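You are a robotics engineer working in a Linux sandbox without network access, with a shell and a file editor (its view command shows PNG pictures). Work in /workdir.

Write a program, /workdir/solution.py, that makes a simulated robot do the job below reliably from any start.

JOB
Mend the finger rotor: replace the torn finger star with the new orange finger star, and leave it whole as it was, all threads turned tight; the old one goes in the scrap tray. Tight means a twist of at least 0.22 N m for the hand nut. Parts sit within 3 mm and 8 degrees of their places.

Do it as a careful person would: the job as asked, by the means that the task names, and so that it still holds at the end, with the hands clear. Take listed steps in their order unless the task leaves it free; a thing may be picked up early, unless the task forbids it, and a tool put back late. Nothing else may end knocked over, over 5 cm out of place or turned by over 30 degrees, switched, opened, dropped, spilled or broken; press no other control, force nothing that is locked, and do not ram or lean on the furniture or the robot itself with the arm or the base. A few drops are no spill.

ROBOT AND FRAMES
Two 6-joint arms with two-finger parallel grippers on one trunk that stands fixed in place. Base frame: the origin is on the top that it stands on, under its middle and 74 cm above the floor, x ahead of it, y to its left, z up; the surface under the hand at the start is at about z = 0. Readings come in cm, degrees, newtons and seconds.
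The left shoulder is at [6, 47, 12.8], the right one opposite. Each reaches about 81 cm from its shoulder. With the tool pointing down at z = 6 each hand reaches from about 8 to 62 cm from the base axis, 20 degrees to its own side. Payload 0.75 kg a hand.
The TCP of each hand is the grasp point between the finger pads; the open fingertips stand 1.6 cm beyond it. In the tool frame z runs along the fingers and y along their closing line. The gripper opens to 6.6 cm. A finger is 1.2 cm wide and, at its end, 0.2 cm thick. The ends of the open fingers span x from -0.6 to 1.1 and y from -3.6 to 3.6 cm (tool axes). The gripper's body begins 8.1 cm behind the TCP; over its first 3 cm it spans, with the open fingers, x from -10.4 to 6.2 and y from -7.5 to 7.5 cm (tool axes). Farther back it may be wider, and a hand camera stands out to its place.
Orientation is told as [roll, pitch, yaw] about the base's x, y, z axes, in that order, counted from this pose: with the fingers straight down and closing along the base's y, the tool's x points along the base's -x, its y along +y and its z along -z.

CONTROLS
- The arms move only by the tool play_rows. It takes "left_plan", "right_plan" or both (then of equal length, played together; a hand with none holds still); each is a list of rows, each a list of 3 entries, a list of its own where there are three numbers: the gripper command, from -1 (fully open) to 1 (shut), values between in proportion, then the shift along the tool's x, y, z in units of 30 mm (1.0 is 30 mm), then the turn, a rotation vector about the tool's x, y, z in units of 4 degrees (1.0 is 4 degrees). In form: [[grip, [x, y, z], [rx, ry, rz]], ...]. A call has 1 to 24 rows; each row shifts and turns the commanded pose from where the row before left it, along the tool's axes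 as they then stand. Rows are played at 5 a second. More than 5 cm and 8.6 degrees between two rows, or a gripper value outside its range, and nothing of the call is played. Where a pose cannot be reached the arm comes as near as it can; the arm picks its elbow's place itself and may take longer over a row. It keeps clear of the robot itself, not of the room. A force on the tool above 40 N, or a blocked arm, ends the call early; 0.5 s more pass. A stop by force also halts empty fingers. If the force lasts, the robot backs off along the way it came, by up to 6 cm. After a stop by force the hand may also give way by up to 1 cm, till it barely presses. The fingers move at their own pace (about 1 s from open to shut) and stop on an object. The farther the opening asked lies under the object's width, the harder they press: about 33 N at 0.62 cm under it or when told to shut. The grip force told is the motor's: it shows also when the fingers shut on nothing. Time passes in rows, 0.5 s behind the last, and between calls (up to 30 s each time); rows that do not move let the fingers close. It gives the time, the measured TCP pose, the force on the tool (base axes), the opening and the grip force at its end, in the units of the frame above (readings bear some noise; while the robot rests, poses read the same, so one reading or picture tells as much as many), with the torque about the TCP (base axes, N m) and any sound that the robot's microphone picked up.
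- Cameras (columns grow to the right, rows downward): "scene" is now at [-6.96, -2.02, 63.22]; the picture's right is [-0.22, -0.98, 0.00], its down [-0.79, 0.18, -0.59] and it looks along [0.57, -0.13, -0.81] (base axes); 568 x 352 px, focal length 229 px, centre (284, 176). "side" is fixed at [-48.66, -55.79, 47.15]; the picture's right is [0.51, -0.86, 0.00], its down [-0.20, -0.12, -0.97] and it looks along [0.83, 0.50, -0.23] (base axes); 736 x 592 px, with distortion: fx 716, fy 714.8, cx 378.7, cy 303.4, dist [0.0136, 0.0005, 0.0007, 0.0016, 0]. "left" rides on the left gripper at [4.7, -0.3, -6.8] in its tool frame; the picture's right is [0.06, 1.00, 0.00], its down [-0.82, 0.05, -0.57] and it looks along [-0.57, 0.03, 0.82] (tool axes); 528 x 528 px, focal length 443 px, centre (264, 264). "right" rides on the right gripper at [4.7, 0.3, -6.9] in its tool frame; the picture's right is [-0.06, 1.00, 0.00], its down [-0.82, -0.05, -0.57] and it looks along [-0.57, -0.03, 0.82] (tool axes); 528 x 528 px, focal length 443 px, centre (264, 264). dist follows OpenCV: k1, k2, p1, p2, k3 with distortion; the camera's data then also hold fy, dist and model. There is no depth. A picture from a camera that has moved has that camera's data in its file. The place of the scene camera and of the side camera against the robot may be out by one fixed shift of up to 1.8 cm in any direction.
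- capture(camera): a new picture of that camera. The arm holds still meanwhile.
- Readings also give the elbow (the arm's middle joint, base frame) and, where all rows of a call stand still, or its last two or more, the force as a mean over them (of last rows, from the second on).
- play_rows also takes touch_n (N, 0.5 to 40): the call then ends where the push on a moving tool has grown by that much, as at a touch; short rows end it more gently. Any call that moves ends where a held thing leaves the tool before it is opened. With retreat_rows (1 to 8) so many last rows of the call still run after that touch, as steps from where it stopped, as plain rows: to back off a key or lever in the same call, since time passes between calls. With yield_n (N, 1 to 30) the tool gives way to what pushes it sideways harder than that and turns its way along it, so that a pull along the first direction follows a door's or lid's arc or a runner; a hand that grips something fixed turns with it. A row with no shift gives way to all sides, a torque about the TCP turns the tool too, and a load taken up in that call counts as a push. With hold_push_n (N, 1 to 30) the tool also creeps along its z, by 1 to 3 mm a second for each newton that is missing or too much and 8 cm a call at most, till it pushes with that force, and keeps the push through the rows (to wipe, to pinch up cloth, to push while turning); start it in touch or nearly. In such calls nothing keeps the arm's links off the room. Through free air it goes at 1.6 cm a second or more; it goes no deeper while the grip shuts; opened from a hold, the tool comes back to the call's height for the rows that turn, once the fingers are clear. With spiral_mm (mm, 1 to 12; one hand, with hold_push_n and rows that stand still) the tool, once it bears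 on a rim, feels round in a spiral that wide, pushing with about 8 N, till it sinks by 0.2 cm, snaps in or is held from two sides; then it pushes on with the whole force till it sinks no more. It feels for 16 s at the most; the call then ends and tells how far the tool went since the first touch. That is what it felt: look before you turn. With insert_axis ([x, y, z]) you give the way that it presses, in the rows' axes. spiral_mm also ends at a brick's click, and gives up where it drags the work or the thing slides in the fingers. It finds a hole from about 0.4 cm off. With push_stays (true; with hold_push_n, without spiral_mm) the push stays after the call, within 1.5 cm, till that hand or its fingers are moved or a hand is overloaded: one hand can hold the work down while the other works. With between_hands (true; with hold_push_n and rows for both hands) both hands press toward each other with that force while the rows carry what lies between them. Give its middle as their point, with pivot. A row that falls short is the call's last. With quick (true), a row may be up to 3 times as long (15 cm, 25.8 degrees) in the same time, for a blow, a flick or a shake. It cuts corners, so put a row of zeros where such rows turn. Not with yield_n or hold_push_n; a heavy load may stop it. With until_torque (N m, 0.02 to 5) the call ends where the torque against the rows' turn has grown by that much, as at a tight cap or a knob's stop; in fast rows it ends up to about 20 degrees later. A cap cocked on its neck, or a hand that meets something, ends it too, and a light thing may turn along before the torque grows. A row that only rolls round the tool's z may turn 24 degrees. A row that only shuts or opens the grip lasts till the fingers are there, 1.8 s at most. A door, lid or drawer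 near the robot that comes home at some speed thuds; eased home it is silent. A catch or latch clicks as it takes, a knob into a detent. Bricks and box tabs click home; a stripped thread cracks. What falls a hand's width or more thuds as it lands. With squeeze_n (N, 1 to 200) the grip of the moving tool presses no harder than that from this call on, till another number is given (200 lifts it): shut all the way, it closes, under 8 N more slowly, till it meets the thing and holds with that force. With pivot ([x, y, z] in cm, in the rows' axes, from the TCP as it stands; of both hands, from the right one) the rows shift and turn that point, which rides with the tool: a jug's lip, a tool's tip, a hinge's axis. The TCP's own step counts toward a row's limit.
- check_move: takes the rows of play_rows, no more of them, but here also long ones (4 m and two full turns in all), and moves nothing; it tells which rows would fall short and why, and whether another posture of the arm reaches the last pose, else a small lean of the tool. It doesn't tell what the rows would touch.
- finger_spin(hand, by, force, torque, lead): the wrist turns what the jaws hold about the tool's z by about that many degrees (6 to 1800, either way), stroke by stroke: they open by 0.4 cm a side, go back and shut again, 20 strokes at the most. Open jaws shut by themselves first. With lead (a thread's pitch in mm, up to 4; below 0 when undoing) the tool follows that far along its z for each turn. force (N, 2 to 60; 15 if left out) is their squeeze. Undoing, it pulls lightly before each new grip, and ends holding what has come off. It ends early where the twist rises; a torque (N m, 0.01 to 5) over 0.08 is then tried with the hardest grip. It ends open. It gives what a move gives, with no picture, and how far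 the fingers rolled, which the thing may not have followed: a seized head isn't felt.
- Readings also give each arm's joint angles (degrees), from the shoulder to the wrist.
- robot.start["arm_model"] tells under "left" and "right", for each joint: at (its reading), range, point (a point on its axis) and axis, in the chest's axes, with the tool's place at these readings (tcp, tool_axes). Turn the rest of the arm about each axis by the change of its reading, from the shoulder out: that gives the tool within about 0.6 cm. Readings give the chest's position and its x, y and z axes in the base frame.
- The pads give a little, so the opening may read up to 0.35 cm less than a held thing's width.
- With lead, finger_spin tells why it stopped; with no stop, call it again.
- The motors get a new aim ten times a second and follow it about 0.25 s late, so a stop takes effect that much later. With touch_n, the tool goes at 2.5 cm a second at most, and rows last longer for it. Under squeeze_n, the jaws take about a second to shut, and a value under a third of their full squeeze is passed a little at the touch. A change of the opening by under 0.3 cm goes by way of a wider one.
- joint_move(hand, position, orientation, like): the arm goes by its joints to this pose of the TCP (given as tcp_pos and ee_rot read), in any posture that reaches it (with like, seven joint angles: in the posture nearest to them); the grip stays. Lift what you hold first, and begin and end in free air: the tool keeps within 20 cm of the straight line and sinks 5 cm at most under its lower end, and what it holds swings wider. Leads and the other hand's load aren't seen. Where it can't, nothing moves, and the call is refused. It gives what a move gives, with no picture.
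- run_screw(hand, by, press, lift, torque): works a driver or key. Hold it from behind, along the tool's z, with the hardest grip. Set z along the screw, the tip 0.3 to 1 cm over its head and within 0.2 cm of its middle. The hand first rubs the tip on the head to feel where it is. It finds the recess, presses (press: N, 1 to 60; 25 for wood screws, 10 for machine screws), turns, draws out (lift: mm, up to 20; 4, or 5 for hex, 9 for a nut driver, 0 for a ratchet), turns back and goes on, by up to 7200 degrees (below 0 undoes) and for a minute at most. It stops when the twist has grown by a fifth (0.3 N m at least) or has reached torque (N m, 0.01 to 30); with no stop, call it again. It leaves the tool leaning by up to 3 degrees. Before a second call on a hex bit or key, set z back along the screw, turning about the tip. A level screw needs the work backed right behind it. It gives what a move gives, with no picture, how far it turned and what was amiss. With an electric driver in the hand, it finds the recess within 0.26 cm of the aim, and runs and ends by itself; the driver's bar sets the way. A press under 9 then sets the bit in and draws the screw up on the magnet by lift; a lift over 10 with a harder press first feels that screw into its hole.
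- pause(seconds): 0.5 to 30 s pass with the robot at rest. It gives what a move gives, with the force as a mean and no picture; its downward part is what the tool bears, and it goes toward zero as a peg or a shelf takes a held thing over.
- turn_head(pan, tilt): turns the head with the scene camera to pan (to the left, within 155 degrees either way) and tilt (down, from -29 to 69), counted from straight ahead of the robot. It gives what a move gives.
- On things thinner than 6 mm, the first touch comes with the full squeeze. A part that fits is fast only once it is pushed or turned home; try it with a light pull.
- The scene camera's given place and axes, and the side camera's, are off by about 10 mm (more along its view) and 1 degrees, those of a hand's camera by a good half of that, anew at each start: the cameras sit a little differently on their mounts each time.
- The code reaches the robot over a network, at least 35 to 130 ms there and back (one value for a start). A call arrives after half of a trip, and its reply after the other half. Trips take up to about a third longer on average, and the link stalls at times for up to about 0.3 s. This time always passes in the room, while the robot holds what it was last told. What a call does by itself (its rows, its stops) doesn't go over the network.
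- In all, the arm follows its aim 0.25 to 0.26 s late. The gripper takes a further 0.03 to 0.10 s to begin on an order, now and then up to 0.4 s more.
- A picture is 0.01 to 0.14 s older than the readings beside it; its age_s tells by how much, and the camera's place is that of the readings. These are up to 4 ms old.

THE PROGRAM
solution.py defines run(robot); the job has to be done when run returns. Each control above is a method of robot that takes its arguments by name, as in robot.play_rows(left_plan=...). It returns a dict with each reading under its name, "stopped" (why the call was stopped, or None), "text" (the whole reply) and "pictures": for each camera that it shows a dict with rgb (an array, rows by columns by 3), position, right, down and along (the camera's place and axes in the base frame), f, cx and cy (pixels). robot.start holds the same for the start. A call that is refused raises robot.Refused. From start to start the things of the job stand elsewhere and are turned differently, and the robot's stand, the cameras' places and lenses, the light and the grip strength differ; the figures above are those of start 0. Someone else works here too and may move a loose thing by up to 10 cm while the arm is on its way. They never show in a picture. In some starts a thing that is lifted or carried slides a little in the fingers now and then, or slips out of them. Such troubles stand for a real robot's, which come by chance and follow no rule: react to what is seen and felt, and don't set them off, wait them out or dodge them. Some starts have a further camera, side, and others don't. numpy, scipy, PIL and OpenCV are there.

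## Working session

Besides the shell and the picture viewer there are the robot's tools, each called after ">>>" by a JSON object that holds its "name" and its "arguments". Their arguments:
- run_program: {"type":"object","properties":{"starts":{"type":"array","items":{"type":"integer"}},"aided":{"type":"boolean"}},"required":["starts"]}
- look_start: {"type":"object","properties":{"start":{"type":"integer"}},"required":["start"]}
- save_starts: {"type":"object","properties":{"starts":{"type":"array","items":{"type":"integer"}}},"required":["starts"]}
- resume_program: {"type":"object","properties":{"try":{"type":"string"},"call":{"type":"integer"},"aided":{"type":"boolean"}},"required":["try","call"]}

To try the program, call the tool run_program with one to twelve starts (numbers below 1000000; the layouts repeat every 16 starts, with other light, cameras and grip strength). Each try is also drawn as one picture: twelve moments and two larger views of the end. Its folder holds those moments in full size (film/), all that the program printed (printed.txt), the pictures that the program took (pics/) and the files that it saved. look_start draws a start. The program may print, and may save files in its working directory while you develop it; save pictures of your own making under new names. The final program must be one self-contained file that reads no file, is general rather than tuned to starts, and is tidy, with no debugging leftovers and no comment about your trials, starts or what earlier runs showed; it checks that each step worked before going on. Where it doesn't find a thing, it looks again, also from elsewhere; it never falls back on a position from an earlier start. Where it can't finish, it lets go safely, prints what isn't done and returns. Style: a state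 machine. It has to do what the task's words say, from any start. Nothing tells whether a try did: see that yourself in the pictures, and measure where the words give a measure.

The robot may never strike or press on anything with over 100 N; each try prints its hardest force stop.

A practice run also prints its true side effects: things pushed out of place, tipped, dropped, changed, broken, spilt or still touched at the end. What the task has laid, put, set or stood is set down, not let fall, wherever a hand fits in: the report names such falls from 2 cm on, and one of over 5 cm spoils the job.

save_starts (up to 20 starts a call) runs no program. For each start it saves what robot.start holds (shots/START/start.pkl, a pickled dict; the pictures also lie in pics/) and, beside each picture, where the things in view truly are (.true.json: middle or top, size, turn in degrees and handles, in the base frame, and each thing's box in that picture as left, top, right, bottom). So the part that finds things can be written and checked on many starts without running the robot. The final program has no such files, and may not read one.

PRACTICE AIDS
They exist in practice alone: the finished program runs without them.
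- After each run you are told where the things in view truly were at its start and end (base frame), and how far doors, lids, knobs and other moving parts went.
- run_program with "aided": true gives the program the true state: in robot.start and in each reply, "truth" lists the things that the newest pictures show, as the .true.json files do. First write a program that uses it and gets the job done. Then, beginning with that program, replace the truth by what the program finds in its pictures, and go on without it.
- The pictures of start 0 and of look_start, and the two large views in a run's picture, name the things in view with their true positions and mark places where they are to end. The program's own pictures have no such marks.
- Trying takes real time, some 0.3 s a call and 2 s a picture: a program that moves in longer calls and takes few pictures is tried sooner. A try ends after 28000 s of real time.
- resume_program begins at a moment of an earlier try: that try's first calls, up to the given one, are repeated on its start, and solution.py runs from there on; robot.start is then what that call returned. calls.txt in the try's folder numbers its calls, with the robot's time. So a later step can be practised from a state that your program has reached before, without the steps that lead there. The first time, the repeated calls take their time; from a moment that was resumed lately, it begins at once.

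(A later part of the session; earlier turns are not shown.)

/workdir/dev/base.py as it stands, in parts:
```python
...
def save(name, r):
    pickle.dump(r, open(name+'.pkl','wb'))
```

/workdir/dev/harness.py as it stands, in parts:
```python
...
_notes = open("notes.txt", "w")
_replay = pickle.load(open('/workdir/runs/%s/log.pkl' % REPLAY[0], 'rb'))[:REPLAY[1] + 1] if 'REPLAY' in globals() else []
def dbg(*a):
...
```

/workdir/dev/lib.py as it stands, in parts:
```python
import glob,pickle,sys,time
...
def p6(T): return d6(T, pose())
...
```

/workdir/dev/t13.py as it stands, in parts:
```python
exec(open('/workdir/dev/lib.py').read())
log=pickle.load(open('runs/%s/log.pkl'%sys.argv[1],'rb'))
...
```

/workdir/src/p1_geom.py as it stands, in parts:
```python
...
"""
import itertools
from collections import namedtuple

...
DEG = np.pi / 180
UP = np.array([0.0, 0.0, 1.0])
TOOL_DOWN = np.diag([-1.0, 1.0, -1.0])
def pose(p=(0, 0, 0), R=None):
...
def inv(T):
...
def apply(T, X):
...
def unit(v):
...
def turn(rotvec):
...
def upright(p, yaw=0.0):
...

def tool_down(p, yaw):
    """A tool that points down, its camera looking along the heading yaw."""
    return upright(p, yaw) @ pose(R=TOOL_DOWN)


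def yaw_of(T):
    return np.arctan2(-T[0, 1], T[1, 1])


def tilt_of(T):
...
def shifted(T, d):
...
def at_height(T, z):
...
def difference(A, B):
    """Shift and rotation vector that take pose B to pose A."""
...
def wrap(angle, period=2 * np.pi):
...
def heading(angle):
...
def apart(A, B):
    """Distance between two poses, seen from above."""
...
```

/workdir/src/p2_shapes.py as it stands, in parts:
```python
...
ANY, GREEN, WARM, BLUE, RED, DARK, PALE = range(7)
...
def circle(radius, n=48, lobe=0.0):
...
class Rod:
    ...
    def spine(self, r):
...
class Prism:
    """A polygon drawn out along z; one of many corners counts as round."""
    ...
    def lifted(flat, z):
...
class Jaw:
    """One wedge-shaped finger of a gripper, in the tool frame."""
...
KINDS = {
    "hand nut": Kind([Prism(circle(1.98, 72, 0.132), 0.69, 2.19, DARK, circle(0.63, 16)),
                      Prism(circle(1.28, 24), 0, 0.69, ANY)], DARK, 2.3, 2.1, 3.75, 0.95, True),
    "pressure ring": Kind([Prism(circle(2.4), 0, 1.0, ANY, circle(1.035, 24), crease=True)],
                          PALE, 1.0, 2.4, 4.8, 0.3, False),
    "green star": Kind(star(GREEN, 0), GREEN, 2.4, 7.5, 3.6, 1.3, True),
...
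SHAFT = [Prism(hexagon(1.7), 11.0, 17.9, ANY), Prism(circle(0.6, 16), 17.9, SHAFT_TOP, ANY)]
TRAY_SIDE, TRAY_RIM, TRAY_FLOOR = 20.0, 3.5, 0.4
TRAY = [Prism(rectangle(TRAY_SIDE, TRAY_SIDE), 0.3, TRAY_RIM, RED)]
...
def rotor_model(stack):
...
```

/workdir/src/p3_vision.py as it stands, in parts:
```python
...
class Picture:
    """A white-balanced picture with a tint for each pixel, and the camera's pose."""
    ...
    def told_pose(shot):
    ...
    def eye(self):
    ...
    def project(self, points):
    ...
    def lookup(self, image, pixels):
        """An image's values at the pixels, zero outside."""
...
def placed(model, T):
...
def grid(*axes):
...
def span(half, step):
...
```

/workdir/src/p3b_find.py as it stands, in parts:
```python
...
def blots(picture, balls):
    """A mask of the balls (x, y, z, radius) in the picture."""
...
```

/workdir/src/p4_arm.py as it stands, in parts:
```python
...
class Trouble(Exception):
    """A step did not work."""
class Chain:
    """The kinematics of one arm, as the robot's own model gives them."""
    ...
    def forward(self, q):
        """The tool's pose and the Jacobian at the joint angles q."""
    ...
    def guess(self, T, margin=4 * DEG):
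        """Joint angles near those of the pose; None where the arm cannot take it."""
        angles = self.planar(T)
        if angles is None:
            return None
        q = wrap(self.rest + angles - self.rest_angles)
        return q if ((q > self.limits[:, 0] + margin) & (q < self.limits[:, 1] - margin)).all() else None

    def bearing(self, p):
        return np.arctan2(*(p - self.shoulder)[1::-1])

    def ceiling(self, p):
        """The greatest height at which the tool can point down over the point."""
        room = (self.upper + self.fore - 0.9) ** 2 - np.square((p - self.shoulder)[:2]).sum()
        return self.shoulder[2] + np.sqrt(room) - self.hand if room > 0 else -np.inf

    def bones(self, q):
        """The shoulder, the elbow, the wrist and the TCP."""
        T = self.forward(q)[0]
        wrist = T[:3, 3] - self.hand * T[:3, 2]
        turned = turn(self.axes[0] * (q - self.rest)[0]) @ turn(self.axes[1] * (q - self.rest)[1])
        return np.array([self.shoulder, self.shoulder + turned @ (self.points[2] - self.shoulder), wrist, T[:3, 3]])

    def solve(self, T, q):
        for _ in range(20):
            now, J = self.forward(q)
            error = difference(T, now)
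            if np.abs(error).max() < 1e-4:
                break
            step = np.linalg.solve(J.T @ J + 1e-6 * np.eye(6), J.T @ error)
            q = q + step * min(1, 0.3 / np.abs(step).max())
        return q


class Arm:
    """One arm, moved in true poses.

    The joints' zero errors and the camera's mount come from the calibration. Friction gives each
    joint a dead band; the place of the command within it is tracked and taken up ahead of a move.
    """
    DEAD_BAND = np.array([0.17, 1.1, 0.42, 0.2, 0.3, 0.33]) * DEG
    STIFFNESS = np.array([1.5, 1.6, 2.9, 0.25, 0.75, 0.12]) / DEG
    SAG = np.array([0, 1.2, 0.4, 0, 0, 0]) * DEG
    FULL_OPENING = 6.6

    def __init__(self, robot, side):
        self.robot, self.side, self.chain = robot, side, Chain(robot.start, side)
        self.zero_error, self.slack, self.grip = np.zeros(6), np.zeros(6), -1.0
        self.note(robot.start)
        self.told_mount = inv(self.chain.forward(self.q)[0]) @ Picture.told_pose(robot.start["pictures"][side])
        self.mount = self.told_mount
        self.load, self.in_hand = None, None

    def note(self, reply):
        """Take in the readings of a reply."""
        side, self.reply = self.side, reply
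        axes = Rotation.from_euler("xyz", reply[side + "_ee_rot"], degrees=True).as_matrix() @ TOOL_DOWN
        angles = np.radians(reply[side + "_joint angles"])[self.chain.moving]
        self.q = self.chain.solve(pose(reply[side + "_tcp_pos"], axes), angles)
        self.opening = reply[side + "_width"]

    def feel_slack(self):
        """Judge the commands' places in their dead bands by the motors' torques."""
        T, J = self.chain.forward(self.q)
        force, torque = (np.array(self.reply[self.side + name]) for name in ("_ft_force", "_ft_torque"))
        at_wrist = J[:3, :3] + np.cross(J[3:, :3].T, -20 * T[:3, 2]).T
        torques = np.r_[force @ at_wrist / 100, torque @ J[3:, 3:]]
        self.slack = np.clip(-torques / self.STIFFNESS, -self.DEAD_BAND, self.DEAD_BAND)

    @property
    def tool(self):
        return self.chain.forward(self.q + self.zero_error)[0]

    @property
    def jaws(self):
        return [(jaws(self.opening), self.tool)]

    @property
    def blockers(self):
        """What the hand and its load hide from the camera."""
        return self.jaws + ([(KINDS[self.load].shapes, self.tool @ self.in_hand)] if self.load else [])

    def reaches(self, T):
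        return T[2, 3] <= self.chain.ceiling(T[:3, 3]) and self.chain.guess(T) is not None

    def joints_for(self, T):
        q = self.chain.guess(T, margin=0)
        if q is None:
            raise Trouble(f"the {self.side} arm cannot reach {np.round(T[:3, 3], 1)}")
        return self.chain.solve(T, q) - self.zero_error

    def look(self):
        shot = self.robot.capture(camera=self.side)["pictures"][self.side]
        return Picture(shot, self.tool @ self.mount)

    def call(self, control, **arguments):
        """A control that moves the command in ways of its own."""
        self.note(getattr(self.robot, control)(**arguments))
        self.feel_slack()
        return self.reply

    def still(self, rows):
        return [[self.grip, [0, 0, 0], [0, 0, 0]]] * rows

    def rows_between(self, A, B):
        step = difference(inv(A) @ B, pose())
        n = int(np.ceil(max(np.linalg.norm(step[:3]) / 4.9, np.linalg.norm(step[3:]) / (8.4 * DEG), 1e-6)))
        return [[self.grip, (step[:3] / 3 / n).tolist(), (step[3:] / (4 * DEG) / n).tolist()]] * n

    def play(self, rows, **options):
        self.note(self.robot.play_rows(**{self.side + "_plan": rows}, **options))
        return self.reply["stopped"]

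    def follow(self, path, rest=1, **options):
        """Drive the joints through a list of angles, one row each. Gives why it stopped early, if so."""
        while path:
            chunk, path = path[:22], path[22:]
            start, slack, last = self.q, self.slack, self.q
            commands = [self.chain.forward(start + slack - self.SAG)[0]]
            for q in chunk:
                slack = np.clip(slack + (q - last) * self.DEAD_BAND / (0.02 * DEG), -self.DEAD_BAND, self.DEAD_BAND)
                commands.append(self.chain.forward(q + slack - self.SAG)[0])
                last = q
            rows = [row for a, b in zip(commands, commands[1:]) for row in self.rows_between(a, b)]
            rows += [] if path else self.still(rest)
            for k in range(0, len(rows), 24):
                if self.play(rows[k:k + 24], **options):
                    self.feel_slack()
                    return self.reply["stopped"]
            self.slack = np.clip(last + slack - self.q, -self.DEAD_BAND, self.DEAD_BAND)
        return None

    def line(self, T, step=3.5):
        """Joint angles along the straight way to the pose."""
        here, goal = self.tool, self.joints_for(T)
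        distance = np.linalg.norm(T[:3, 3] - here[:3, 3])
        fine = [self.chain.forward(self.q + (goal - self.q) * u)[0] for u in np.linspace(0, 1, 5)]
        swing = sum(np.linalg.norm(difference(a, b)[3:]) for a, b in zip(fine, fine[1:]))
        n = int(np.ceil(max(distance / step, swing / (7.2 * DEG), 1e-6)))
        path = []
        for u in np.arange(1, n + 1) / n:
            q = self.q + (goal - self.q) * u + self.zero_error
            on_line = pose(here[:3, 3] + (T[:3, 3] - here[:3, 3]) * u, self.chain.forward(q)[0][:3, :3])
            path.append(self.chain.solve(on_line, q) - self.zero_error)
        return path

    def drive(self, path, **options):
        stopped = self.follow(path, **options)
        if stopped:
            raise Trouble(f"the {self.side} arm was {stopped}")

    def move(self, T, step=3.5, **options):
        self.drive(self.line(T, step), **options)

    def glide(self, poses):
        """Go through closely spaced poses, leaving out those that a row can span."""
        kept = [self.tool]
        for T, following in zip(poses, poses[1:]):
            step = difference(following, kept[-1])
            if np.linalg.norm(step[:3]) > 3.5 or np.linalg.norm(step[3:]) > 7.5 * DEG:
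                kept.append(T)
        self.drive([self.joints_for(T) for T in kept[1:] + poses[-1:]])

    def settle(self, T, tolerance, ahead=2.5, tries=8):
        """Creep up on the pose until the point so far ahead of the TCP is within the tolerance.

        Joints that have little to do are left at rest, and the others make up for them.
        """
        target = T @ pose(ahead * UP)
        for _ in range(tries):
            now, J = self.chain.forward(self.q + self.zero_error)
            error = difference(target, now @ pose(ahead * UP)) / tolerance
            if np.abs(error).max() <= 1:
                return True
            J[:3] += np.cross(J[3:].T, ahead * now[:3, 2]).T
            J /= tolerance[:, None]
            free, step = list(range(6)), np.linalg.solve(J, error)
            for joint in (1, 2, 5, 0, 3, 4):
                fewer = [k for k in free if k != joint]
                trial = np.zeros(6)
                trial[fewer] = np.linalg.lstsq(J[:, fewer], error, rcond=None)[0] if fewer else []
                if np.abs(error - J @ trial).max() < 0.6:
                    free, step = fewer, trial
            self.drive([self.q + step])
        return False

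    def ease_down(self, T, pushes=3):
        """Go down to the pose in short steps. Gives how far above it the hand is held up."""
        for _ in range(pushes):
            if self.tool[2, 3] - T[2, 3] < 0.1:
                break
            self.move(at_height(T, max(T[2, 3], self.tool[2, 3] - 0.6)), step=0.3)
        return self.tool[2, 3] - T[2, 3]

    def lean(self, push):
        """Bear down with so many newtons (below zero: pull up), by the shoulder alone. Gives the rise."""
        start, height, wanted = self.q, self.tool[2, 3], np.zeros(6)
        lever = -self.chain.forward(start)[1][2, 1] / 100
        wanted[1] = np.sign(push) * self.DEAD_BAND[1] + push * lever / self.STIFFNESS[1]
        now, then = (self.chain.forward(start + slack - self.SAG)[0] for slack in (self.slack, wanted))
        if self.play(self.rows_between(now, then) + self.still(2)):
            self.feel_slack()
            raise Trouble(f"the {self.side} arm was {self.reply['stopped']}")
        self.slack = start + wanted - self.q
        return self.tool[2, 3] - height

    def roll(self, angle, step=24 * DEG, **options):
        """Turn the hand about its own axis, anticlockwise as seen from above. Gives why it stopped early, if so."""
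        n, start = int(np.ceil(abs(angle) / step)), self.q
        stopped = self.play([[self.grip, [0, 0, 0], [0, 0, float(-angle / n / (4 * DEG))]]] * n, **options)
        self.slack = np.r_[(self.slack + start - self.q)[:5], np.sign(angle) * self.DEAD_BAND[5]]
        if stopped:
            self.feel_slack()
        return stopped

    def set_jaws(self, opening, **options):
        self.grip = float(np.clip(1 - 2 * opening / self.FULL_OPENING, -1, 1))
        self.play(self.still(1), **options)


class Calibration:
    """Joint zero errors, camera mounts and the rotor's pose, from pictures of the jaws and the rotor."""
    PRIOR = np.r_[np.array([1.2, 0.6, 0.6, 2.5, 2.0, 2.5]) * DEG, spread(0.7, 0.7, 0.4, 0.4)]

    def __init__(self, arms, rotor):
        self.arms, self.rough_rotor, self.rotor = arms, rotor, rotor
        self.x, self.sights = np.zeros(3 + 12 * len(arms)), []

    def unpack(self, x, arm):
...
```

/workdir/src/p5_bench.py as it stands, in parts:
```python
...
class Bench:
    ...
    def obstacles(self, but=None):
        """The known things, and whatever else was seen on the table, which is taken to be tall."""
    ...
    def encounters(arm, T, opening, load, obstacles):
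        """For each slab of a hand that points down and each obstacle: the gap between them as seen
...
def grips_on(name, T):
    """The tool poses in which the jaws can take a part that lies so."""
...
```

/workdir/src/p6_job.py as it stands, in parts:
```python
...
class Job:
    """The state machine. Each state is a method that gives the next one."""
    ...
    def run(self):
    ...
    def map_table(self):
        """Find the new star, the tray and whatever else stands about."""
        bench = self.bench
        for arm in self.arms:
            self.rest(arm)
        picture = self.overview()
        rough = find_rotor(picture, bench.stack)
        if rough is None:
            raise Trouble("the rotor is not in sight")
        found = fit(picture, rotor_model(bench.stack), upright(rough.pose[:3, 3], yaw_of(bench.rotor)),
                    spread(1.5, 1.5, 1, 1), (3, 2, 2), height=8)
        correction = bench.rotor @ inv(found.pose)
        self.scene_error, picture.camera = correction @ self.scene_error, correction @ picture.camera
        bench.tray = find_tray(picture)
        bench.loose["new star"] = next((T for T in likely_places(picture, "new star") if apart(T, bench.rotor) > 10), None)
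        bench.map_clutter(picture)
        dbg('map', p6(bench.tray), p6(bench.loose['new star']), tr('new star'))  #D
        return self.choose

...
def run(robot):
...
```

```bash
cd /workdir; cat > dev/replay.py <<'E'
"""exec this, then job=replay('010_start3',184): runs the present source on the logged replies up to that call."""
exec(open('/workdir/dev/lib.py').read())
class End(BaseException): pass
def dbg(*a):
    if VERBOSE: print('[%d]'%_r.k,*a)
def tr(n): return ''
VERBOSE=False
class _R:
    class Refused(Exception): pass
    def __init__(s,log,last): s.log,s.k,s.last,s.start=log,0,last,log[0][2]
    def __getattr__(s,n):
        def f(**kw):
            if s.k>=s.last: raise End
            if s.log[s.k+1][0]!=n: print('differs at',s.k+1,n,s.log[s.k+1][0]); raise End
            s.k+=1; return s.log[s.k][2]
        return f
def replay(run,last):
    global _r,log
    log=pickle.load(open('/workdir/runs/%s/log.pkl'%run,'rb')); _r=_R(log,last); job=Job(_r)
    try: job.run()
    except End: pass
    return job
def plan_png(b,path,extra=()):
    im=np.full((800,1280,3),255,np.uint8); P=lambda x,y:(int((64-y)*10),int((68-x)*10))
    for x,y,r,t in b.obstacles(): cv2.circle(im,P(x,y),int(r*10),(200,0,200) if t==27 else (0,0,0),1)
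    for x,y in extra: cv2.circle(im,P(x,y),3,(255,0,0),-1)
    Image.fromarray(im).save(path)
E
cat > dev/t14.py <<'E'
exec(open('/workdir/dev/replay.py').read())
job=replay('010_start3',184); b=job.bench; print(_r.k,{k:p6(v) for k,v in b.loose.items()})
A=job.right; obs=b.obstacles('new star')
for T in grips_on('new star',b.loose['new star']):
    gap,over=b.encounters(A,T,5.6,None,obs); gap[over+.8<=T[2,3]]=99; i,j=np.unravel_index(gap.argmin(),gap.shape)
    print(round(yaw_of(T)/DEG),A.reaches(T),i,obs[j],gap[i,j])
plan_png(b,'v/a.png'); Image.fromarray(log[26][2]['pictures']['scene']['rgb']).resize((1136,704)).save('v/b.png') if log[26][0]=='capture' else print([ (i,l[0]) for i,l in enumerate(log[:32])])
E
python3 dev/t14.py; python3 dev/mont.py v/c.png 2 0.7 v/a.png v/b.png
```

```text
pick_up: no hand can get at the new star
184 {'new star': array([35. , -6.8,  0. ,  0. ,  0. , 40. ]), 'hand nut': array([ 28.07,  17.94,   0.04,   0.06,  -0.05, -17.63]), 'pressure ring': array([ 14.95,  17.07,   0.02,   0.04,   0.02, -90.51]), 'green star': array([39.11, 12.03,  0.18,  0.1 , -0.07,  0.33]), 'spacer': array([21.12, 27.98, -0.04, -0.6 , -0.22, 15.49]), 'torn star': array([34.08, 29.83,  0.11, -0.22, -0.01, 30.36])}
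40 True 2 [23.64  0.17  7.9   8.2 ] -2.4208683368819903
100 True 2 [23.64  0.17  7.9   8.2 ] -2.109200592137271
160 True 4 [23.64  0.17  2.4  11.  ] 0.2601165793339022
-140 True 2 [23.64  0.17  7.9   8.2 ] -2.534113935720173
-80 True 2 [23.64  0.17  7.9   8.2 ] -1.4805474948231838
-20 True 3 [23.64  0.17  7.9   8.2 ] -3.3398834206661014
```

View /workdir/v/c.png

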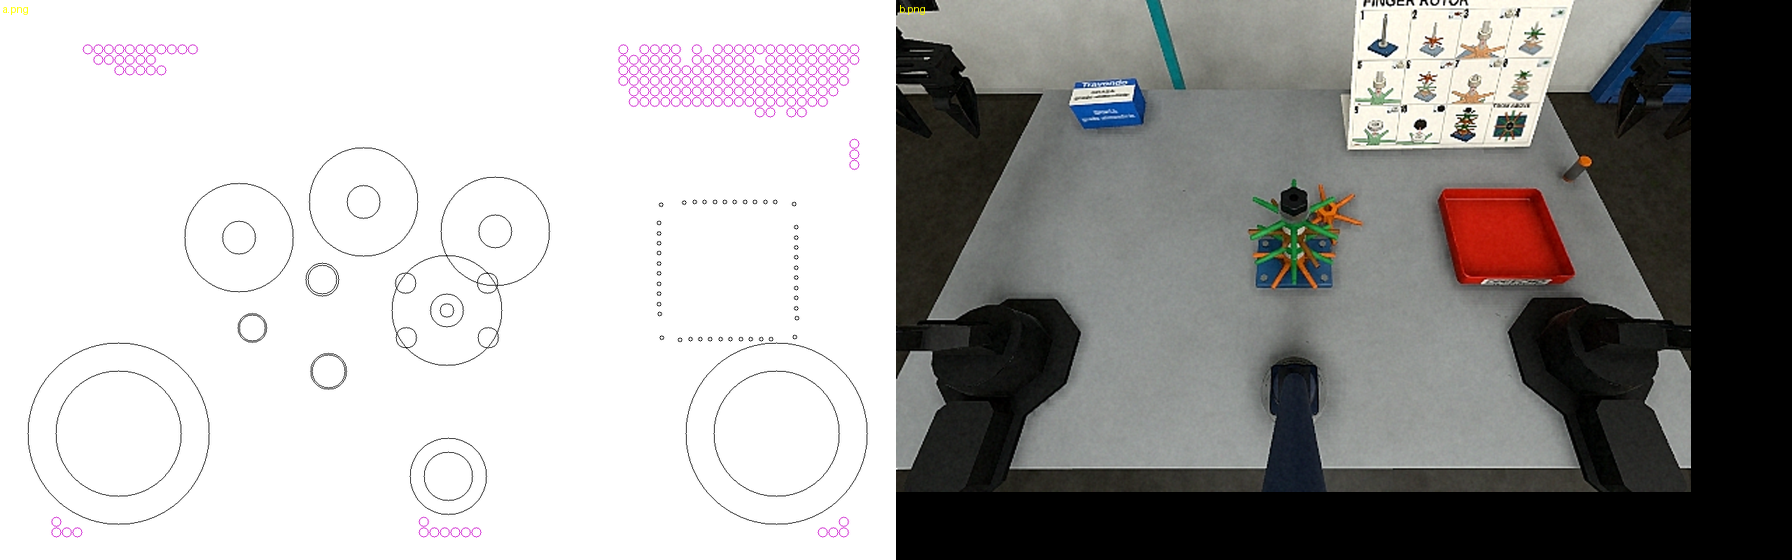

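```bash
cd /workdir; python3 - <<'E'
from PIL import Image
a=Image.open('start0/pics/000_side.png'); print(a.size)
b=Image.open('runs/010_start0/film/'+sorted(__import__('os').listdir('runs/010_start0/film'))[0]); print(b.size, sorted(__import__('os').listdir('runs/010_start0/film')))
E
python3 dev/mont.py v/a.png 2 1.3 start0/pics/000_side.png shots/*/pics/*side.png 2>&1 | tail -1; ls shots/1 shots/1/pics; ls shots/*/pics/*side.png | head -20
```

```text
(736, 592)
(640, 400) ['00_0s.png', '01_23s.png', '02_51s.png', '03_76s.png', '04_97s.png', '05_123s.png', '06_164s.png', '07_207s.png', '08_258s.png', '09_322s.png', '10_419s.png', '11_471s.png']
shots/1:
pics
start.pkl

shots/1/pics:
000_left.json
000_left.png
000_left.true.json
000_right.json
000_right.png
000_right.true.json
000_scene.json
000_scene.png
000_scene.true.json
000_side.json
000_side.png
000_side.true.json
shots/0/pics/000_side.png
shots/1/pics/000_side.png
shots/10/pics/000_side.png
shots/11/pics/000_side.png
shots/12/pics/000_side.png
shots/13/pics/000_side.png
shots/14/pics/000_side.png
shots/15/pics/000_side.png
shots/2/pics/000_side.png
shots/3/pics/000_side.png
shots/4/pics/000_side.png
shots/5/pics/000_side.png
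shots/6/pics/000_side.png
shots/7/pics/000_side.png
shots/8/pics/000_side.png
shots/9/pics/000_side.png
```

View /workdir/start0/pics/000_side.png

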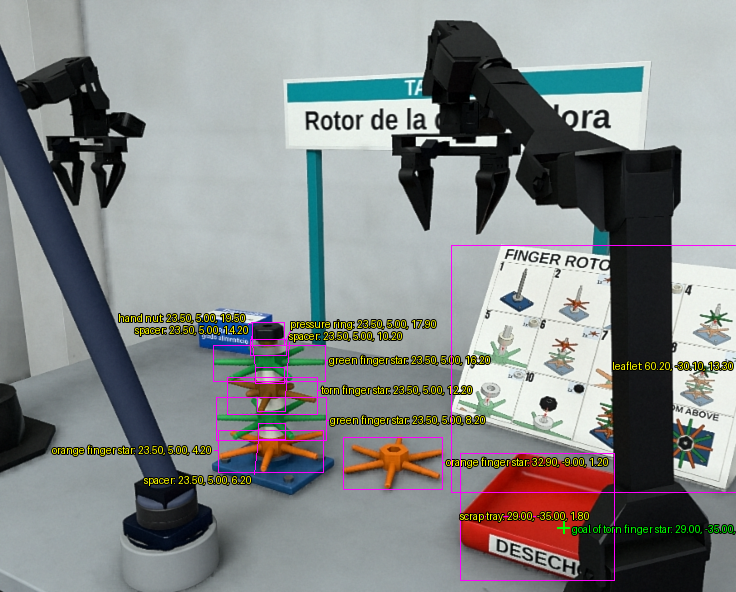

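```bash
cd /workdir; cp -r src dev/src_v1; python3 - <<'E'
p='src/p1_geom.py'; s=open(p).read()
s=s.replace('''def tool_down(p, yaw):
    """A tool that points down, its camera looking along the heading yaw."""
    return upright(p, yaw) @ pose(R=TOOL_DOWN)


def yaw_of(T):
    return np.arctan2(-T[0, 1], T[1, 1])
''','''def tool_down(p, yaw, lean=np.zeros(3)):
    """A tool that points down but for the rotation vector lean, its camera looking along the heading yaw."""
    return pose(p, turn(lean) @ turn(yaw * UP) @ TOOL_DOWN)


def lean_of(T):
    """The rotation vector by which a pose's z leans from the vertical, be it up or down."""
    axis = np.cross(UP, T[:3, 2]) * np.sign(T[2, 2])
    return unit(axis) * np.arccos(min(abs(T[2, 2]), 1))


def yaw_of(T):
    level = turn(-lean_of(T)) @ T[:3, 1]
    return np.arctan2(-level[0], level[1])
''')
open(p,'w').write(s)

p='src/p4_arm.py'; s=open(p).read()
s=s.replace('''        q = wrap(self.rest + angles - self.rest_angles)
        return q if''','''        q = wrap(self.rest + angles - self.rest_angles)
        if abs(T[:3, 2] @ heading(self.bearing(T[:3, 3]) + np.pi / 2)) > 0.05:
            q = self.solve(T, q)
        return q if''')
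s=s.replace('''    def ceiling(self, p):
        """The greatest height at which the tool can point down over the point."""
        room = (self.upper + self.fore - 0.9) ** 2 - np.square((p - self.shoulder)[:2]).sum()
        return self.shoulder[2] + np.sqrt(room) - self.hand if room > 0 else -np.inf
''','''    def ceiling(self, T):
        """The greatest height to which the tool can be raised from the pose."""
        hand = self.hand * T[:3, 2]
        room = (self.upper + self.fore - 0.9) ** 2 - np.square((T[:3, 3] - hand - self.shoulder)[:2]).sum()
        return self.shoulder[2] + np.sqrt(room) + hand[2] if room > 0 else -np.inf
''')
a=s.index('    def bones(self, q):'); b=s.index('    def solve(self, T, q):')
s=s[:a]+'''    def bones(self, T):
        """The shoulder, the elbow, the wrist and the TCP."""
        wrist = T[:3, 3] - self.hand * T[:3, 2]
        way, reach = unit(wrist - self.shoulder), np.linalg.norm(wrist - self.shoulder)
        along = min((reach ** 2 + self.upper ** 2 - self.fore ** 2) / (2 * reach), self.upper)
        elbow = self.shoulder + along * way + np.sqrt(self.upper ** 2 - along ** 2) * unit(UP - way[2] * way)
        return np.array([self.shoulder, elbow, wrist, T[:3, 3]])

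'''+s[b:]
s=s.replace("self.chain.ceiling(T[:3, 3]) and","self.chain.ceiling(T) and")
a=s.index('class Arm:'); b=s.index('class Calibration:')
s=s[:a]+'''class Arm:
    """One arm, moved in true poses.

    The joints' zero errors and the camera's mount come from the calibration. Friction gives each
    joint a dead band; its aim within that band is tracked, and the slack is taken up ahead of a move.
    """
    DEAD_BAND = np.array([0.17, 1.1, 0.42, 0.2, 0.3, 0.33]) * DEG
    STIFFNESS = np.array([1.5, 1.6, 2.9, 0.25, 0.75, 0.12]) / DEG
    SAG = np.array([0, 1.2, 0.4, 0, 0, 0]) * DEG
    FULL_OPENING = 6.6

    def __init__(self, robot, side):
        self.robot, self.side, self.chain = robot, side, Chain(robot.start, side)
        self.note(robot.start)
        self.zero_error, self.aim, self.grip = np.zeros(6), self.q, -1.0
        self.told_mount = inv(self.chain.forward(self.q)[0]) @ Picture.told_pose(robot.start["pictures"][side])
        self.mount = self.told_mount
        self.load, self.in_hand = None, None

    def note(self, reply):
        """Take in the readings of a reply."""
        side, self.reply = self.side, reply
        axes = Rotation.from_euler("xyz", reply[side + "_ee_rot"], degrees=True).as_matrix() @ TOOL_DOWN
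        angles = np.radians(reply[side + "_joint angles"])[self.chain.moving]
        self.q = self.chain.solve(pose(reply[side + "_tcp_pos"], axes), angles)
        self.opening = reply[side + "_width"]
        self.force, self.torque = (np.array(reply[side + name]) for name in ("_ft_force", "_ft_torque"))

    def feel_aim(self):
        """Judge the joints' aims by the motors' torques, after the robot has stopped a call."""
        T, J = self.chain.forward(self.q)
        at_wrist = J[:3, :3] + np.cross(J[3:, :3].T, -self.chain.hand * T[:3, 2]).T
        torques = np.r_[self.force @ at_wrist / 100, self.torque @ J[3:, 3:]]
        self.aim = self.q - torques / self.STIFFNESS

    def take_as_free(self):
        """An arm that touches nothing is within the dead bands of its aims."""
        self.aim = self.q + np.clip(self.aim - self.q, -self.DEAD_BAND, self.DEAD_BAND)

    @property
    def tool(self):
        return self.chain.forward(self.q + self.zero_error)[0]

    @property
    def carried(self):
        """The pose of the load."""
        return self.tool @ self.in_hand

    @property
    def jaws(self):
        return [(jaws(self.opening), self.tool)]

    @property
    def blockers(self):
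        """What the hand and its load hide from the camera."""
        return self.jaws + ([(KINDS[self.load].shapes, self.carried)] if self.load else [])

    def reaches(self, T):
        return T[2, 3] <= self.chain.ceiling(T) and self.chain.guess(T) is not None

    def joints_for(self, T):
        q = self.chain.guess(T, margin=0)
        if q is None:
            raise Trouble(f"the {self.side} arm cannot reach {np.round(T[:3, 3], 1)}")
        return self.chain.solve(T, q) - self.zero_error

    def look(self):
        shot = self.robot.capture(camera=self.side)["pictures"][self.side]
        return Picture(shot, self.tool @ self.mount)

    def still(self, rows):
        return [[self.grip, [0, 0, 0], [0, 0, 0]]] * rows

    def play(self, rows, **options):
        """Gives why the call was stopped, if so."""
        self.note(self.robot.play_rows(**{self.side + "_plan": rows}, **options))
        if self.reply["stopped"]:
            self.feel_aim()
        return self.reply["stopped"]

    def take_aims(self, aims, rest):
        """Give the joints these aims in turn, then stand still for some rows."""
        rows, commands = [], [self.chain.forward(aim - self.SAG)[0] for aim in [self.aim] + aims]
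        for A, B in zip(commands, commands[1:]):
            step = difference(inv(A) @ B, pose())
            n = int(np.ceil(max(np.linalg.norm(step[:3]) / 4.9, np.linalg.norm(step[3:]) / (8.4 * DEG), 1e-6)))
            rows += [[self.grip, (step[:3] / 3 / n).tolist(), (step[3:] / (4 * DEG) / n).tolist()]] * n
        rows += self.still(rest)
        self.aim = aims[-1]
        for k in range(0, len(rows), 24):
            if self.play(rows[k:k + 24]):
                raise Trouble(f"the {self.side} arm was {self.reply['stopped']}")

    def drive(self, path):
        """Take the joints through a list of angles, one row each."""
        aims, slack = [], self.aim - self.q
        for last, q in zip([self.q] + path, path):
            slack = np.clip(slack + (q - last) * self.DEAD_BAND / (0.02 * DEG), -self.DEAD_BAND, self.DEAD_BAND)
            aims.append(q + slack)
        self.take_aims(aims, rest=1)
        self.take_as_free()

    def move(self, T, step=3.5):
        """Go straight to the pose, by so much a row."""
        here, goal = self.tool, self.joints_for(T)
        distance = np.linalg.norm(T[:3, 3] - here[:3, 3])
        some = [self.chain.forward(self.q + (goal - self.q) * u)[0] for u in np.linspace(0, 1, 5)]
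        swing = sum(np.linalg.norm(difference(A, B)[3:]) for A, B in zip(some, some[1:]))
        n = int(np.ceil(max(distance / step, swing / (7.2 * DEG), 1e-6)))
        path = []
        for u in np.arange(1, n + 1) / n:
            q = self.q + (goal - self.q) * u + self.zero_error
            on_line = pose(here[:3, 3] + (T[:3, 3] - here[:3, 3]) * u, self.chain.forward(q)[0][:3, :3])
            path.append(self.chain.solve(on_line, q) - self.zero_error)
        self.drive(path)

    def glide(self, poses):
        """Go through closely spaced poses, leaving out those that a row can span."""
        kept = [self.tool]
        for T, following in zip(poses, poses[1:]):
            step = difference(following, kept[-1])
            if np.linalg.norm(step[:3]) > 3.5 or np.linalg.norm(step[3:]) > 7.5 * DEG:
                kept.append(T)
        self.drive([self.joints_for(T) for T in kept[1:] + poses[-1:]])

    def settle(self, T, tolerance, ahead, tries=8):
        """Creep up on the pose until the point so far ahead of the TCP is within the tolerance.

        Joints that have little to do are left at rest, and the others make up for them.
        """
        target = T @ pose(ahead * UP)
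        for _ in range(tries):
            now, J = self.chain.forward(self.q + self.zero_error)
            error = difference(target, now @ pose(ahead * UP)) / tolerance
            if np.abs(error).max() <= 1:
                return
            J[:3] += np.cross(J[3:].T, ahead * now[:3, 2]).T
            J /= tolerance[:, None]
            free, step = list(range(6)), np.linalg.solve(J, error)
            for joint in (1, 2, 5, 0, 3, 4):
                fewer = [k for k in free if k != joint]
                trial = np.zeros(6)
                trial[fewer] = np.linalg.lstsq(J[:, fewer], error, rcond=None)[0] if fewer else []
                if np.abs(error - J @ trial).max() < 0.6:
                    free, step = fewer, trial
            self.drive([self.q + step])

    def bear(self, push):
        """Bear down with so many newtons (below zero: pull up), by the shoulder alone. Gives the rise."""
        height, slack = self.tool[2, 3], np.zeros(6)
        lever = -self.chain.forward(self.q)[1][2, 1] / 100
        slack[1] = np.sign(push) * self.DEAD_BAND[1] + push * lever / self.STIFFNESS[1]
        self.take_aims([self.q + slack], rest=2)
        return self.tool[2, 3] - height

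    def ease_down(self, T):
        """Go down to the pose in short steps. Gives how far above it the hand is held up."""
        for _ in range(3):
            if self.tool[2, 3] - T[2, 3] < 0.1:
                break
            self.move(at_height(T, max(T[2, 3], self.tool[2, 3] - 0.6)), step=0.3)
        return self.tool[2, 3] - T[2, 3]

    def roll_room(self, way):
        """How far the hand can still turn that way, with its sign."""
        return self.chain.limits[5, int(way > 0)] - way * 12 * DEG - self.q[5]

    def roll(self, angle, step=24 * DEG, **options):
        """Turn the hand about its own axis, anticlockwise as seen from above. Gives why it stopped early, if so."""
        n = int(np.ceil(abs(angle) / step))
        for k in range(0, n, 24):
            rows = [[self.grip, [0, 0, 0], [0, 0, float(-angle / n / (4 * DEG))]]] * min(24, n - k)
            self.aim = self.aim + np.eye(6)[5] * angle / n * len(rows)
            if self.play(rows, **options):
                break
        return self.reply["stopped"] if n else None

    def set_jaws(self, opening):
        self.grip = float(np.clip(1 - 2 * opening / self.FULL_OPENING, -1, 1))
        self.play(self.still(1))
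        if opening:
            self.take_as_free()


'''+s[b:]
open(p,'w').write(s)
E
cat > src/p5_bench.py <<'E'


# -------------------------------------------------------------------- bench

STAR_REACH = 7.9
MENDED = ["new star", "spacer", "green star", "pressure ring", "hand nut"]
TORN = ["torn star"] + MENDED[1:]


def posts_of(model):
    """Upright cylinders (x, y, radius, top) that stand for a model."""
    rows = []
    for shapes, T in model:
        for shape in shapes:
            if isinstance(shape, Rod):
                rows += [(x, y, 0.6, z + 0.55) for x, y, z in apply(T, shape.spine(np.linspace(2.6, 7.1, 5)))]
                continue
            middle = shape.corners.mean(0)
            radius = np.linalg.norm(shape.corners - middle, axis=1).max()
            if radius < 3:
                x, y, z = apply(T, np.r_[middle, (shape.low + shape.high) / 2])
                half, sine = (shape.high - shape.low) / 2, np.sin(tilt_of(T))
                rows.append((x, y, radius + half * sine, z + half * abs(T[2, 2]) + radius * sine))
            else:
                rim = np.vstack([shape.rim(shape.corners)[0][::2], shape.corners])
                rows += [(x, y, 0.2, z) for x, y, z in apply(T, shape.lifted(rim, shape.high))]
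    return np.array(rows)


def balls_of(kind):
    """Balls (x, y, z, radius) round the underside of a part."""
    body = kind.shapes[0]
    rim = Prism.lifted(circle(np.linalg.norm(body.corners, axis=1).max() - 0.5, 12), 0.5)
    fingers = [rod.spine(np.linspace(2.6, 7.1, 5)) for rod in kind.shapes if isinstance(rod, Rod)]
    points = np.vstack([rim, 0.5 * UP] + fingers)
    return np.c_[points, np.full(len(points), 0.55)]


@functools.lru_cache
def hand_balls(opening):
    """Balls round a gripper's fingers, camera and body, in its tool frame."""
    rows = []
    for up in np.linspace(0.15, 9.7, 9):
        xs = np.linspace(Jaw.FAR - Jaw.FAR_SLOPE * up, Jaw.NEAR + Jaw.NEAR_SLOPE * up, 2 + int(up / 3))
        ys = opening / 2 + np.array([Jaw.INNER_SLOPE * up, Jaw.THICK + Jaw.OUTER_SLOPE * up])
        rows.append(grid(xs, np.r_[ys, -ys], [Jaw.TIP - up], [0.15]))
    rows.append(grid(np.linspace(3.5, 7.5, 3), np.linspace(-2, 2, 3), [-5.7], [1.0]))
    rows.append(grid(np.linspace(-9.4, 5.2, 9), np.linspace(-6.5, 6.5, 8), [-9.1], [1.0]))
    return np.vstack(rows + [grid([0], [0], [-14, -17, -20], [4.5])])


def moved_balls(T, balls):
    return np.c_[apply(T, balls[:, :3]), balls[:, 3]]


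def open_for(name):
    return min(KINDS[name].width + 2.0, Arm.FULL_OPENING)


def grips_on(name, T, pitches=(0,)):
    """The tool poses in which the jaws can take a part that lies so, pitched by so many degrees."""
    kind = KINDS[name]
    return [T @ upright(kind.pinch * UP, yaw * DEG) @ pose(R=turn((0, pitch * DEG, 0))) @ tool_down(Jaw.TIP * UP, 0)
            for pitch in pitches for yaw in range(0, 360, 60 if kind.hexed else 30)]


class Bench:
    """What is known of the things on the table, and the room that they leave the hands."""
    CELLS = grid(np.arange(-8, 62, 1.5), np.arange(-58, 58, 1.5), [0.0])

    def __init__(self, arms):
        self.arms, self.stack, self.loose = arms, list(TORN), {}
        self.rotor = self.tray = None
        self.cluttered = np.zeros(len(self.CELLS), bool)

    def model(self, but=None):
        """The known things."""
        things = placed(rotor_model(self.stack) + [(SHAFT, pose())], self.rotor)
        things += [(KINDS[name].shapes, T) for name, T in self.loose.items() if name != but and T is not None]
        return things + ([] if self.tray is None else [(TRAY, self.tray)])

    def posts(self, but=None):
        trunk = [(0, 0, 5.5, 10), (0, 0, 3.5, 60)]
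        shoulders = [(*arm.chain.shoulder[:2], *size) for arm in self.arms for size in ((13, 3), (9, 15))]
        return np.vstack([trunk, shoulders, posts_of(self.model(but))])

    def obstacles(self, but=None):
        """The known things, and whatever else was seen on the table, which is taken to be tall."""
        return np.vstack([self.posts(but), self.CELLS[self.cluttered][:, [0, 1, 2, 2]] + (0, 0, 0.7, 27)])

    def map_clutter(self, picture):
        """Note where the picture shows something other than bare table and known things."""
        balls = [(x, y, z, radius + 2) for x, y, radius, top in self.posts()
                 for z in np.arange(0, min(top, 50) + 1, 2.0)]
        if self.tray is not None:
            balls.append((*self.tray[:3, 3], 0.7 * TRAY_SIDE))
        for arm in self.arms:
            bones = arm.chain.bones(arm.tool)
            balls += [(*p, 9) for a, b in zip(bones, bones[1:]) for p in np.linspace(a, b, 10)]
        grey = cv2.GaussianBlur(picture.rgb.mean(2), (0, 0), 1)
        busy = (np.hypot(*np.gradient(grey)) > 0.035) | (picture.tint != PALE)
        pixels = picture.project(self.CELLS)
        seen = picture.lookup(1 - blots(picture, np.array(balls)), pixels) > 0
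        self.cluttered[seen] = picture.lookup(cv2.dilate(busy.astype(np.uint8), np.ones((3, 3))), pixels)[seen] > 0

    @staticmethod
    def encounters(arm, T, opening, obstacles, laden=False):
        """For each ball round the hand in the pose T and each obstacle near it: the gap between them
        as seen from above, and how far the hand would have to rise for the ball to pass over."""
        _, elbow, wrist, _ = arm.chain.bones(T)
        balls = [moved_balls(T, hand_balls(round(opening, 1))), np.c_[np.linspace(wrist, elbow, 7), np.full(7, 4.0)]]
        if laden:
            balls.append(moved_balls(T @ arm.in_hand, balls_of(KINDS[arm.load])))
        x, y, z, radius = np.vstack(balls).T[:, :, None]
        ox, oy, width, top = obstacles[np.linalg.norm(obstacles[:, :2] - T[:2, 3], axis=1) - obstacles[:, 2] < 28].T
        return np.hypot(x - ox, y - oy) - radius - width, top - z + radius

    def elbow_room(self, arm, T, opening, obstacles):
        """How near the hand in this pose comes to anything that it does not pass over."""
        if moved_balls(T, hand_balls(round(opening, 1)))[:, 2].min() < 0.2:
            return -1.0
        gap, rise = self.encounters(arm, T, opening, obstacles)
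        return gap[rise > -0.8].min(initial=9)

    def ratings(self, arm, poses, opening, obstacles, rise=5.5):
        """For each pose of the hand: high for room, an upright hand and little turning; -inf if it will not do."""
        rated = np.full(len(poses), -np.inf)
        for k, T in enumerate(poses):
            if arm.reaches(T) and arm.reaches(shifted(T, rise * UP)):
                room, roll = self.elbow_room(arm, T, opening, obstacles), arm.chain.guess(T)[5]
                if room > 0.3:
                    rated[k] = (min(room, 3) + 2 * min(room, 1.2) - 0.2 * abs(roll - arm.q[5]) - 0.2 * abs(roll)
                                - np.linalg.norm(lean_of(T)) / (6 * DEG))
        return rated

    def best_grip(self, arm, name, T):
        """The best pose in which the arm can take the part lying at T, with its rating."""
        poses = grips_on(name, T, (0, -15, 15, -30, 30))
        rated = self.ratings(arm, poses, open_for(name), self.obstacles(name))
        return rated.max(), poses[rated.argmax()]

    def route(self, arm, goal):
        """Poses that take the hand across to over the goal, as low as things allow."""
        start, obstacles = arm.tool, self.obstacles()
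        a, b = start[:3, 3], goal[:3, 3]
        rolled = (arm.chain.guess(goal, margin=0)[5] - arm.q[5]) * np.sign(arm.chain.axes[5, 2])
        about = rolled + arm.chain.bearing(b) - arm.chain.bearing(a)
        swing = about + wrap(yaw_of(goal) - yaw_of(start) - about)
        tipping = lean_of(goal) - lean_of(start)
        lowest = 4 + Jaw.TIP + (KINDS[arm.load].pinch if arm.load else 0)
        aside = np.cross(UP, unit((b - a) * (1, 1, 0)))
        for margin, bow, turning in itertools.product((1.8, 0.3), (0, 8, -8, 16, -16), ((0, 1), (0.5, 1), (0, 0.5))):
            length = apart(start, goal) + 2 * abs(bow)
            turns = np.hypot(swing, np.linalg.norm(tipping)) / np.ptp(turning)
            u = np.linspace(0, 1, 2 + int(max(length / 1.5, turns / (7 * DEG))))
            points = a + np.outer(u, b - a) + np.outer(bow * np.sin(np.pi * u), aside)
            poses = [tool_down(p, yaw_of(start) + swing * k, lean_of(start) + tipping * k)
                     for p, k in zip(points, np.interp(u, turning, (0, 1)))]
            ceiling = np.array([arm.chain.ceiling(T) for T in poses])
            if ceiling.min() < lowest:
                continue
            floor = points[:, 2] + [rise[gap < margin].max(initial=-99) + min(margin, 1.5) for gap, rise in (
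                self.encounters(arm, T, arm.opening, obstacles, bool(arm.load)) for T in poses)]
            ramp = (floor - 1.5 * (np.abs(u - u[:, None]) * max(length, 6) - 1.5).clip(min=0)).max(1)
            heights = np.minimum(np.maximum(np.maximum(ramp, points[:, 2]), lowest), ceiling)
            poses = [at_height(T, z) for T, z in zip(poses, heights)]
            if (floor <= ceiling).all() and all(arm.chain.guess(T, margin=0) is not None for T in poses):
                return poses
        raise Trouble(f"the {arm.side} hand has no free way to {np.round(b, 1)}")

    def travel(self, arm, goal):
        arm.joints_for(goal)
        poses = self.route(arm, goal)
        if poses[0][2, 3] > arm.tool[2, 3] + 0.3:
            arm.move(poses[0], step=2)
        arm.glide(poses[1:])
        if poses[-1][2, 3] > goal[2, 3] + 0.05:
            arm.move(goal, step=2.5)

    def best_stand(self, giver, taker, p):
        """The best pose for the giver's load at the point p, for the taker to fetch it from; with its rating."""
        name, obstacles = giver.load, self.obstacles()
        stands = [upright(p, yaw * DEG) for yaw in range(0, 360, 15)]
        rated = self.ratings(giver, [T @ inv(giver.in_hand) for T in stands], open_for(name), obstacles)
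        if taker and rated.max() > -np.inf:
            fetching = [self.best_grip(taker, name, T)[0] for T in stands[:4]]
            rated = np.minimum(rated, np.tile(fetching, 6)) + 0.2 * rated
        return rated.max(), stands[rated.argmax()]

    def free_stand(self, giver, taker, near):
        """A pose on bare table for the giver's load, from which the taker can fetch it; or None."""
        kind, obstacles = KINDS[giver.load], self.obstacles()
        spots = grid(np.arange(2, 56.0), np.arange(-44, 45.0), [0.0])
        giver_far, taker_far, nearest_far = (np.linalg.norm((spots - arm.chain.shoulder)[:, :2], axis=1) for arm in (
            giver, taker, min((arm for arm in self.arms if arm is not giver))))
        room = (np.linalg.norm(spots[:, None, :2] - obstacles[:, :2], axis=2) - obstacles[:, 2]).min(1) - kind.radius
        if self.tray is not None:
            room[np.abs(apply(inv(self.tray), spots)).max(1) < TRAY_SIDE / 2] = -1
        cost = np.linalg.norm(spots - near, axis=1) + 12 * ((2.5 if kind.radius > 7 else 7.5) - room).clip(min=0)
        cost += 8 * (np.maximum(giver_far, taker_far) - 57).clip(min=0)
        if giver is taker:
            cost += 3 * (66 + kind.radius - nearest_far).clip(min=0)
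        cost[(room < 0.8) | (np.maximum(giver_far, taker_far) > 66)] = np.inf
        best = (-np.inf, None)
        for _ in range(12):
            if np.isinf(cost.min()) or best[0] > 3:
                break
            p = spots[cost.argmin()]
            best = max(best, self.best_stand(giver, taker, p), key=lambda rated: rated[0])
            cost[np.linalg.norm(spots - p, axis=1) < 2.5] = np.inf
        return best[1]
E
python3 - <<'E'
p='/workdir/src/p5_bench.py'; s=open(p).read()
s=s.replace('''        giver_far, taker_far, nearest_far = (np.linalg.norm((spots - arm.chain.shoulder)[:, :2], axis=1) for arm in (
            giver, taker, min((arm for arm in self.arms if arm is not giver))))
''','''        far = {arm: np.linalg.norm((spots - arm.chain.shoulder)[:, :2], axis=1) for arm in self.arms}
        stretch = np.maximum(far[giver], far[taker])
''').replace('''        cost += 8 * (np.maximum(giver_far, taker_far) - 57).clip(min=0)
        if giver is taker:
            cost += 3 * (66 + kind.radius - nearest_far).clip(min=0)
        cost[(room < 0.8) | (np.maximum(giver_far, taker_far) > 66)] = np.inf
''','''        cost += 8 * (stretch - 57).clip(min=0)
        if giver is taker:  # keep out of the strip that both arms reach
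            cost += 3 * (66 + kind.radius - np.maximum(*far.values())).clip(min=0)
        cost[(room < 0.8) | (stretch > 66)] = np.inf
''')
open(p,'w').write(s)
p='/workdir/src/p1_geom.py'; s=open(p).read()
s=s.replace("import itertools\n","import functools\nimport itertools\n"); open(p,'w').write(s)
E
```

```text
(no output)
```

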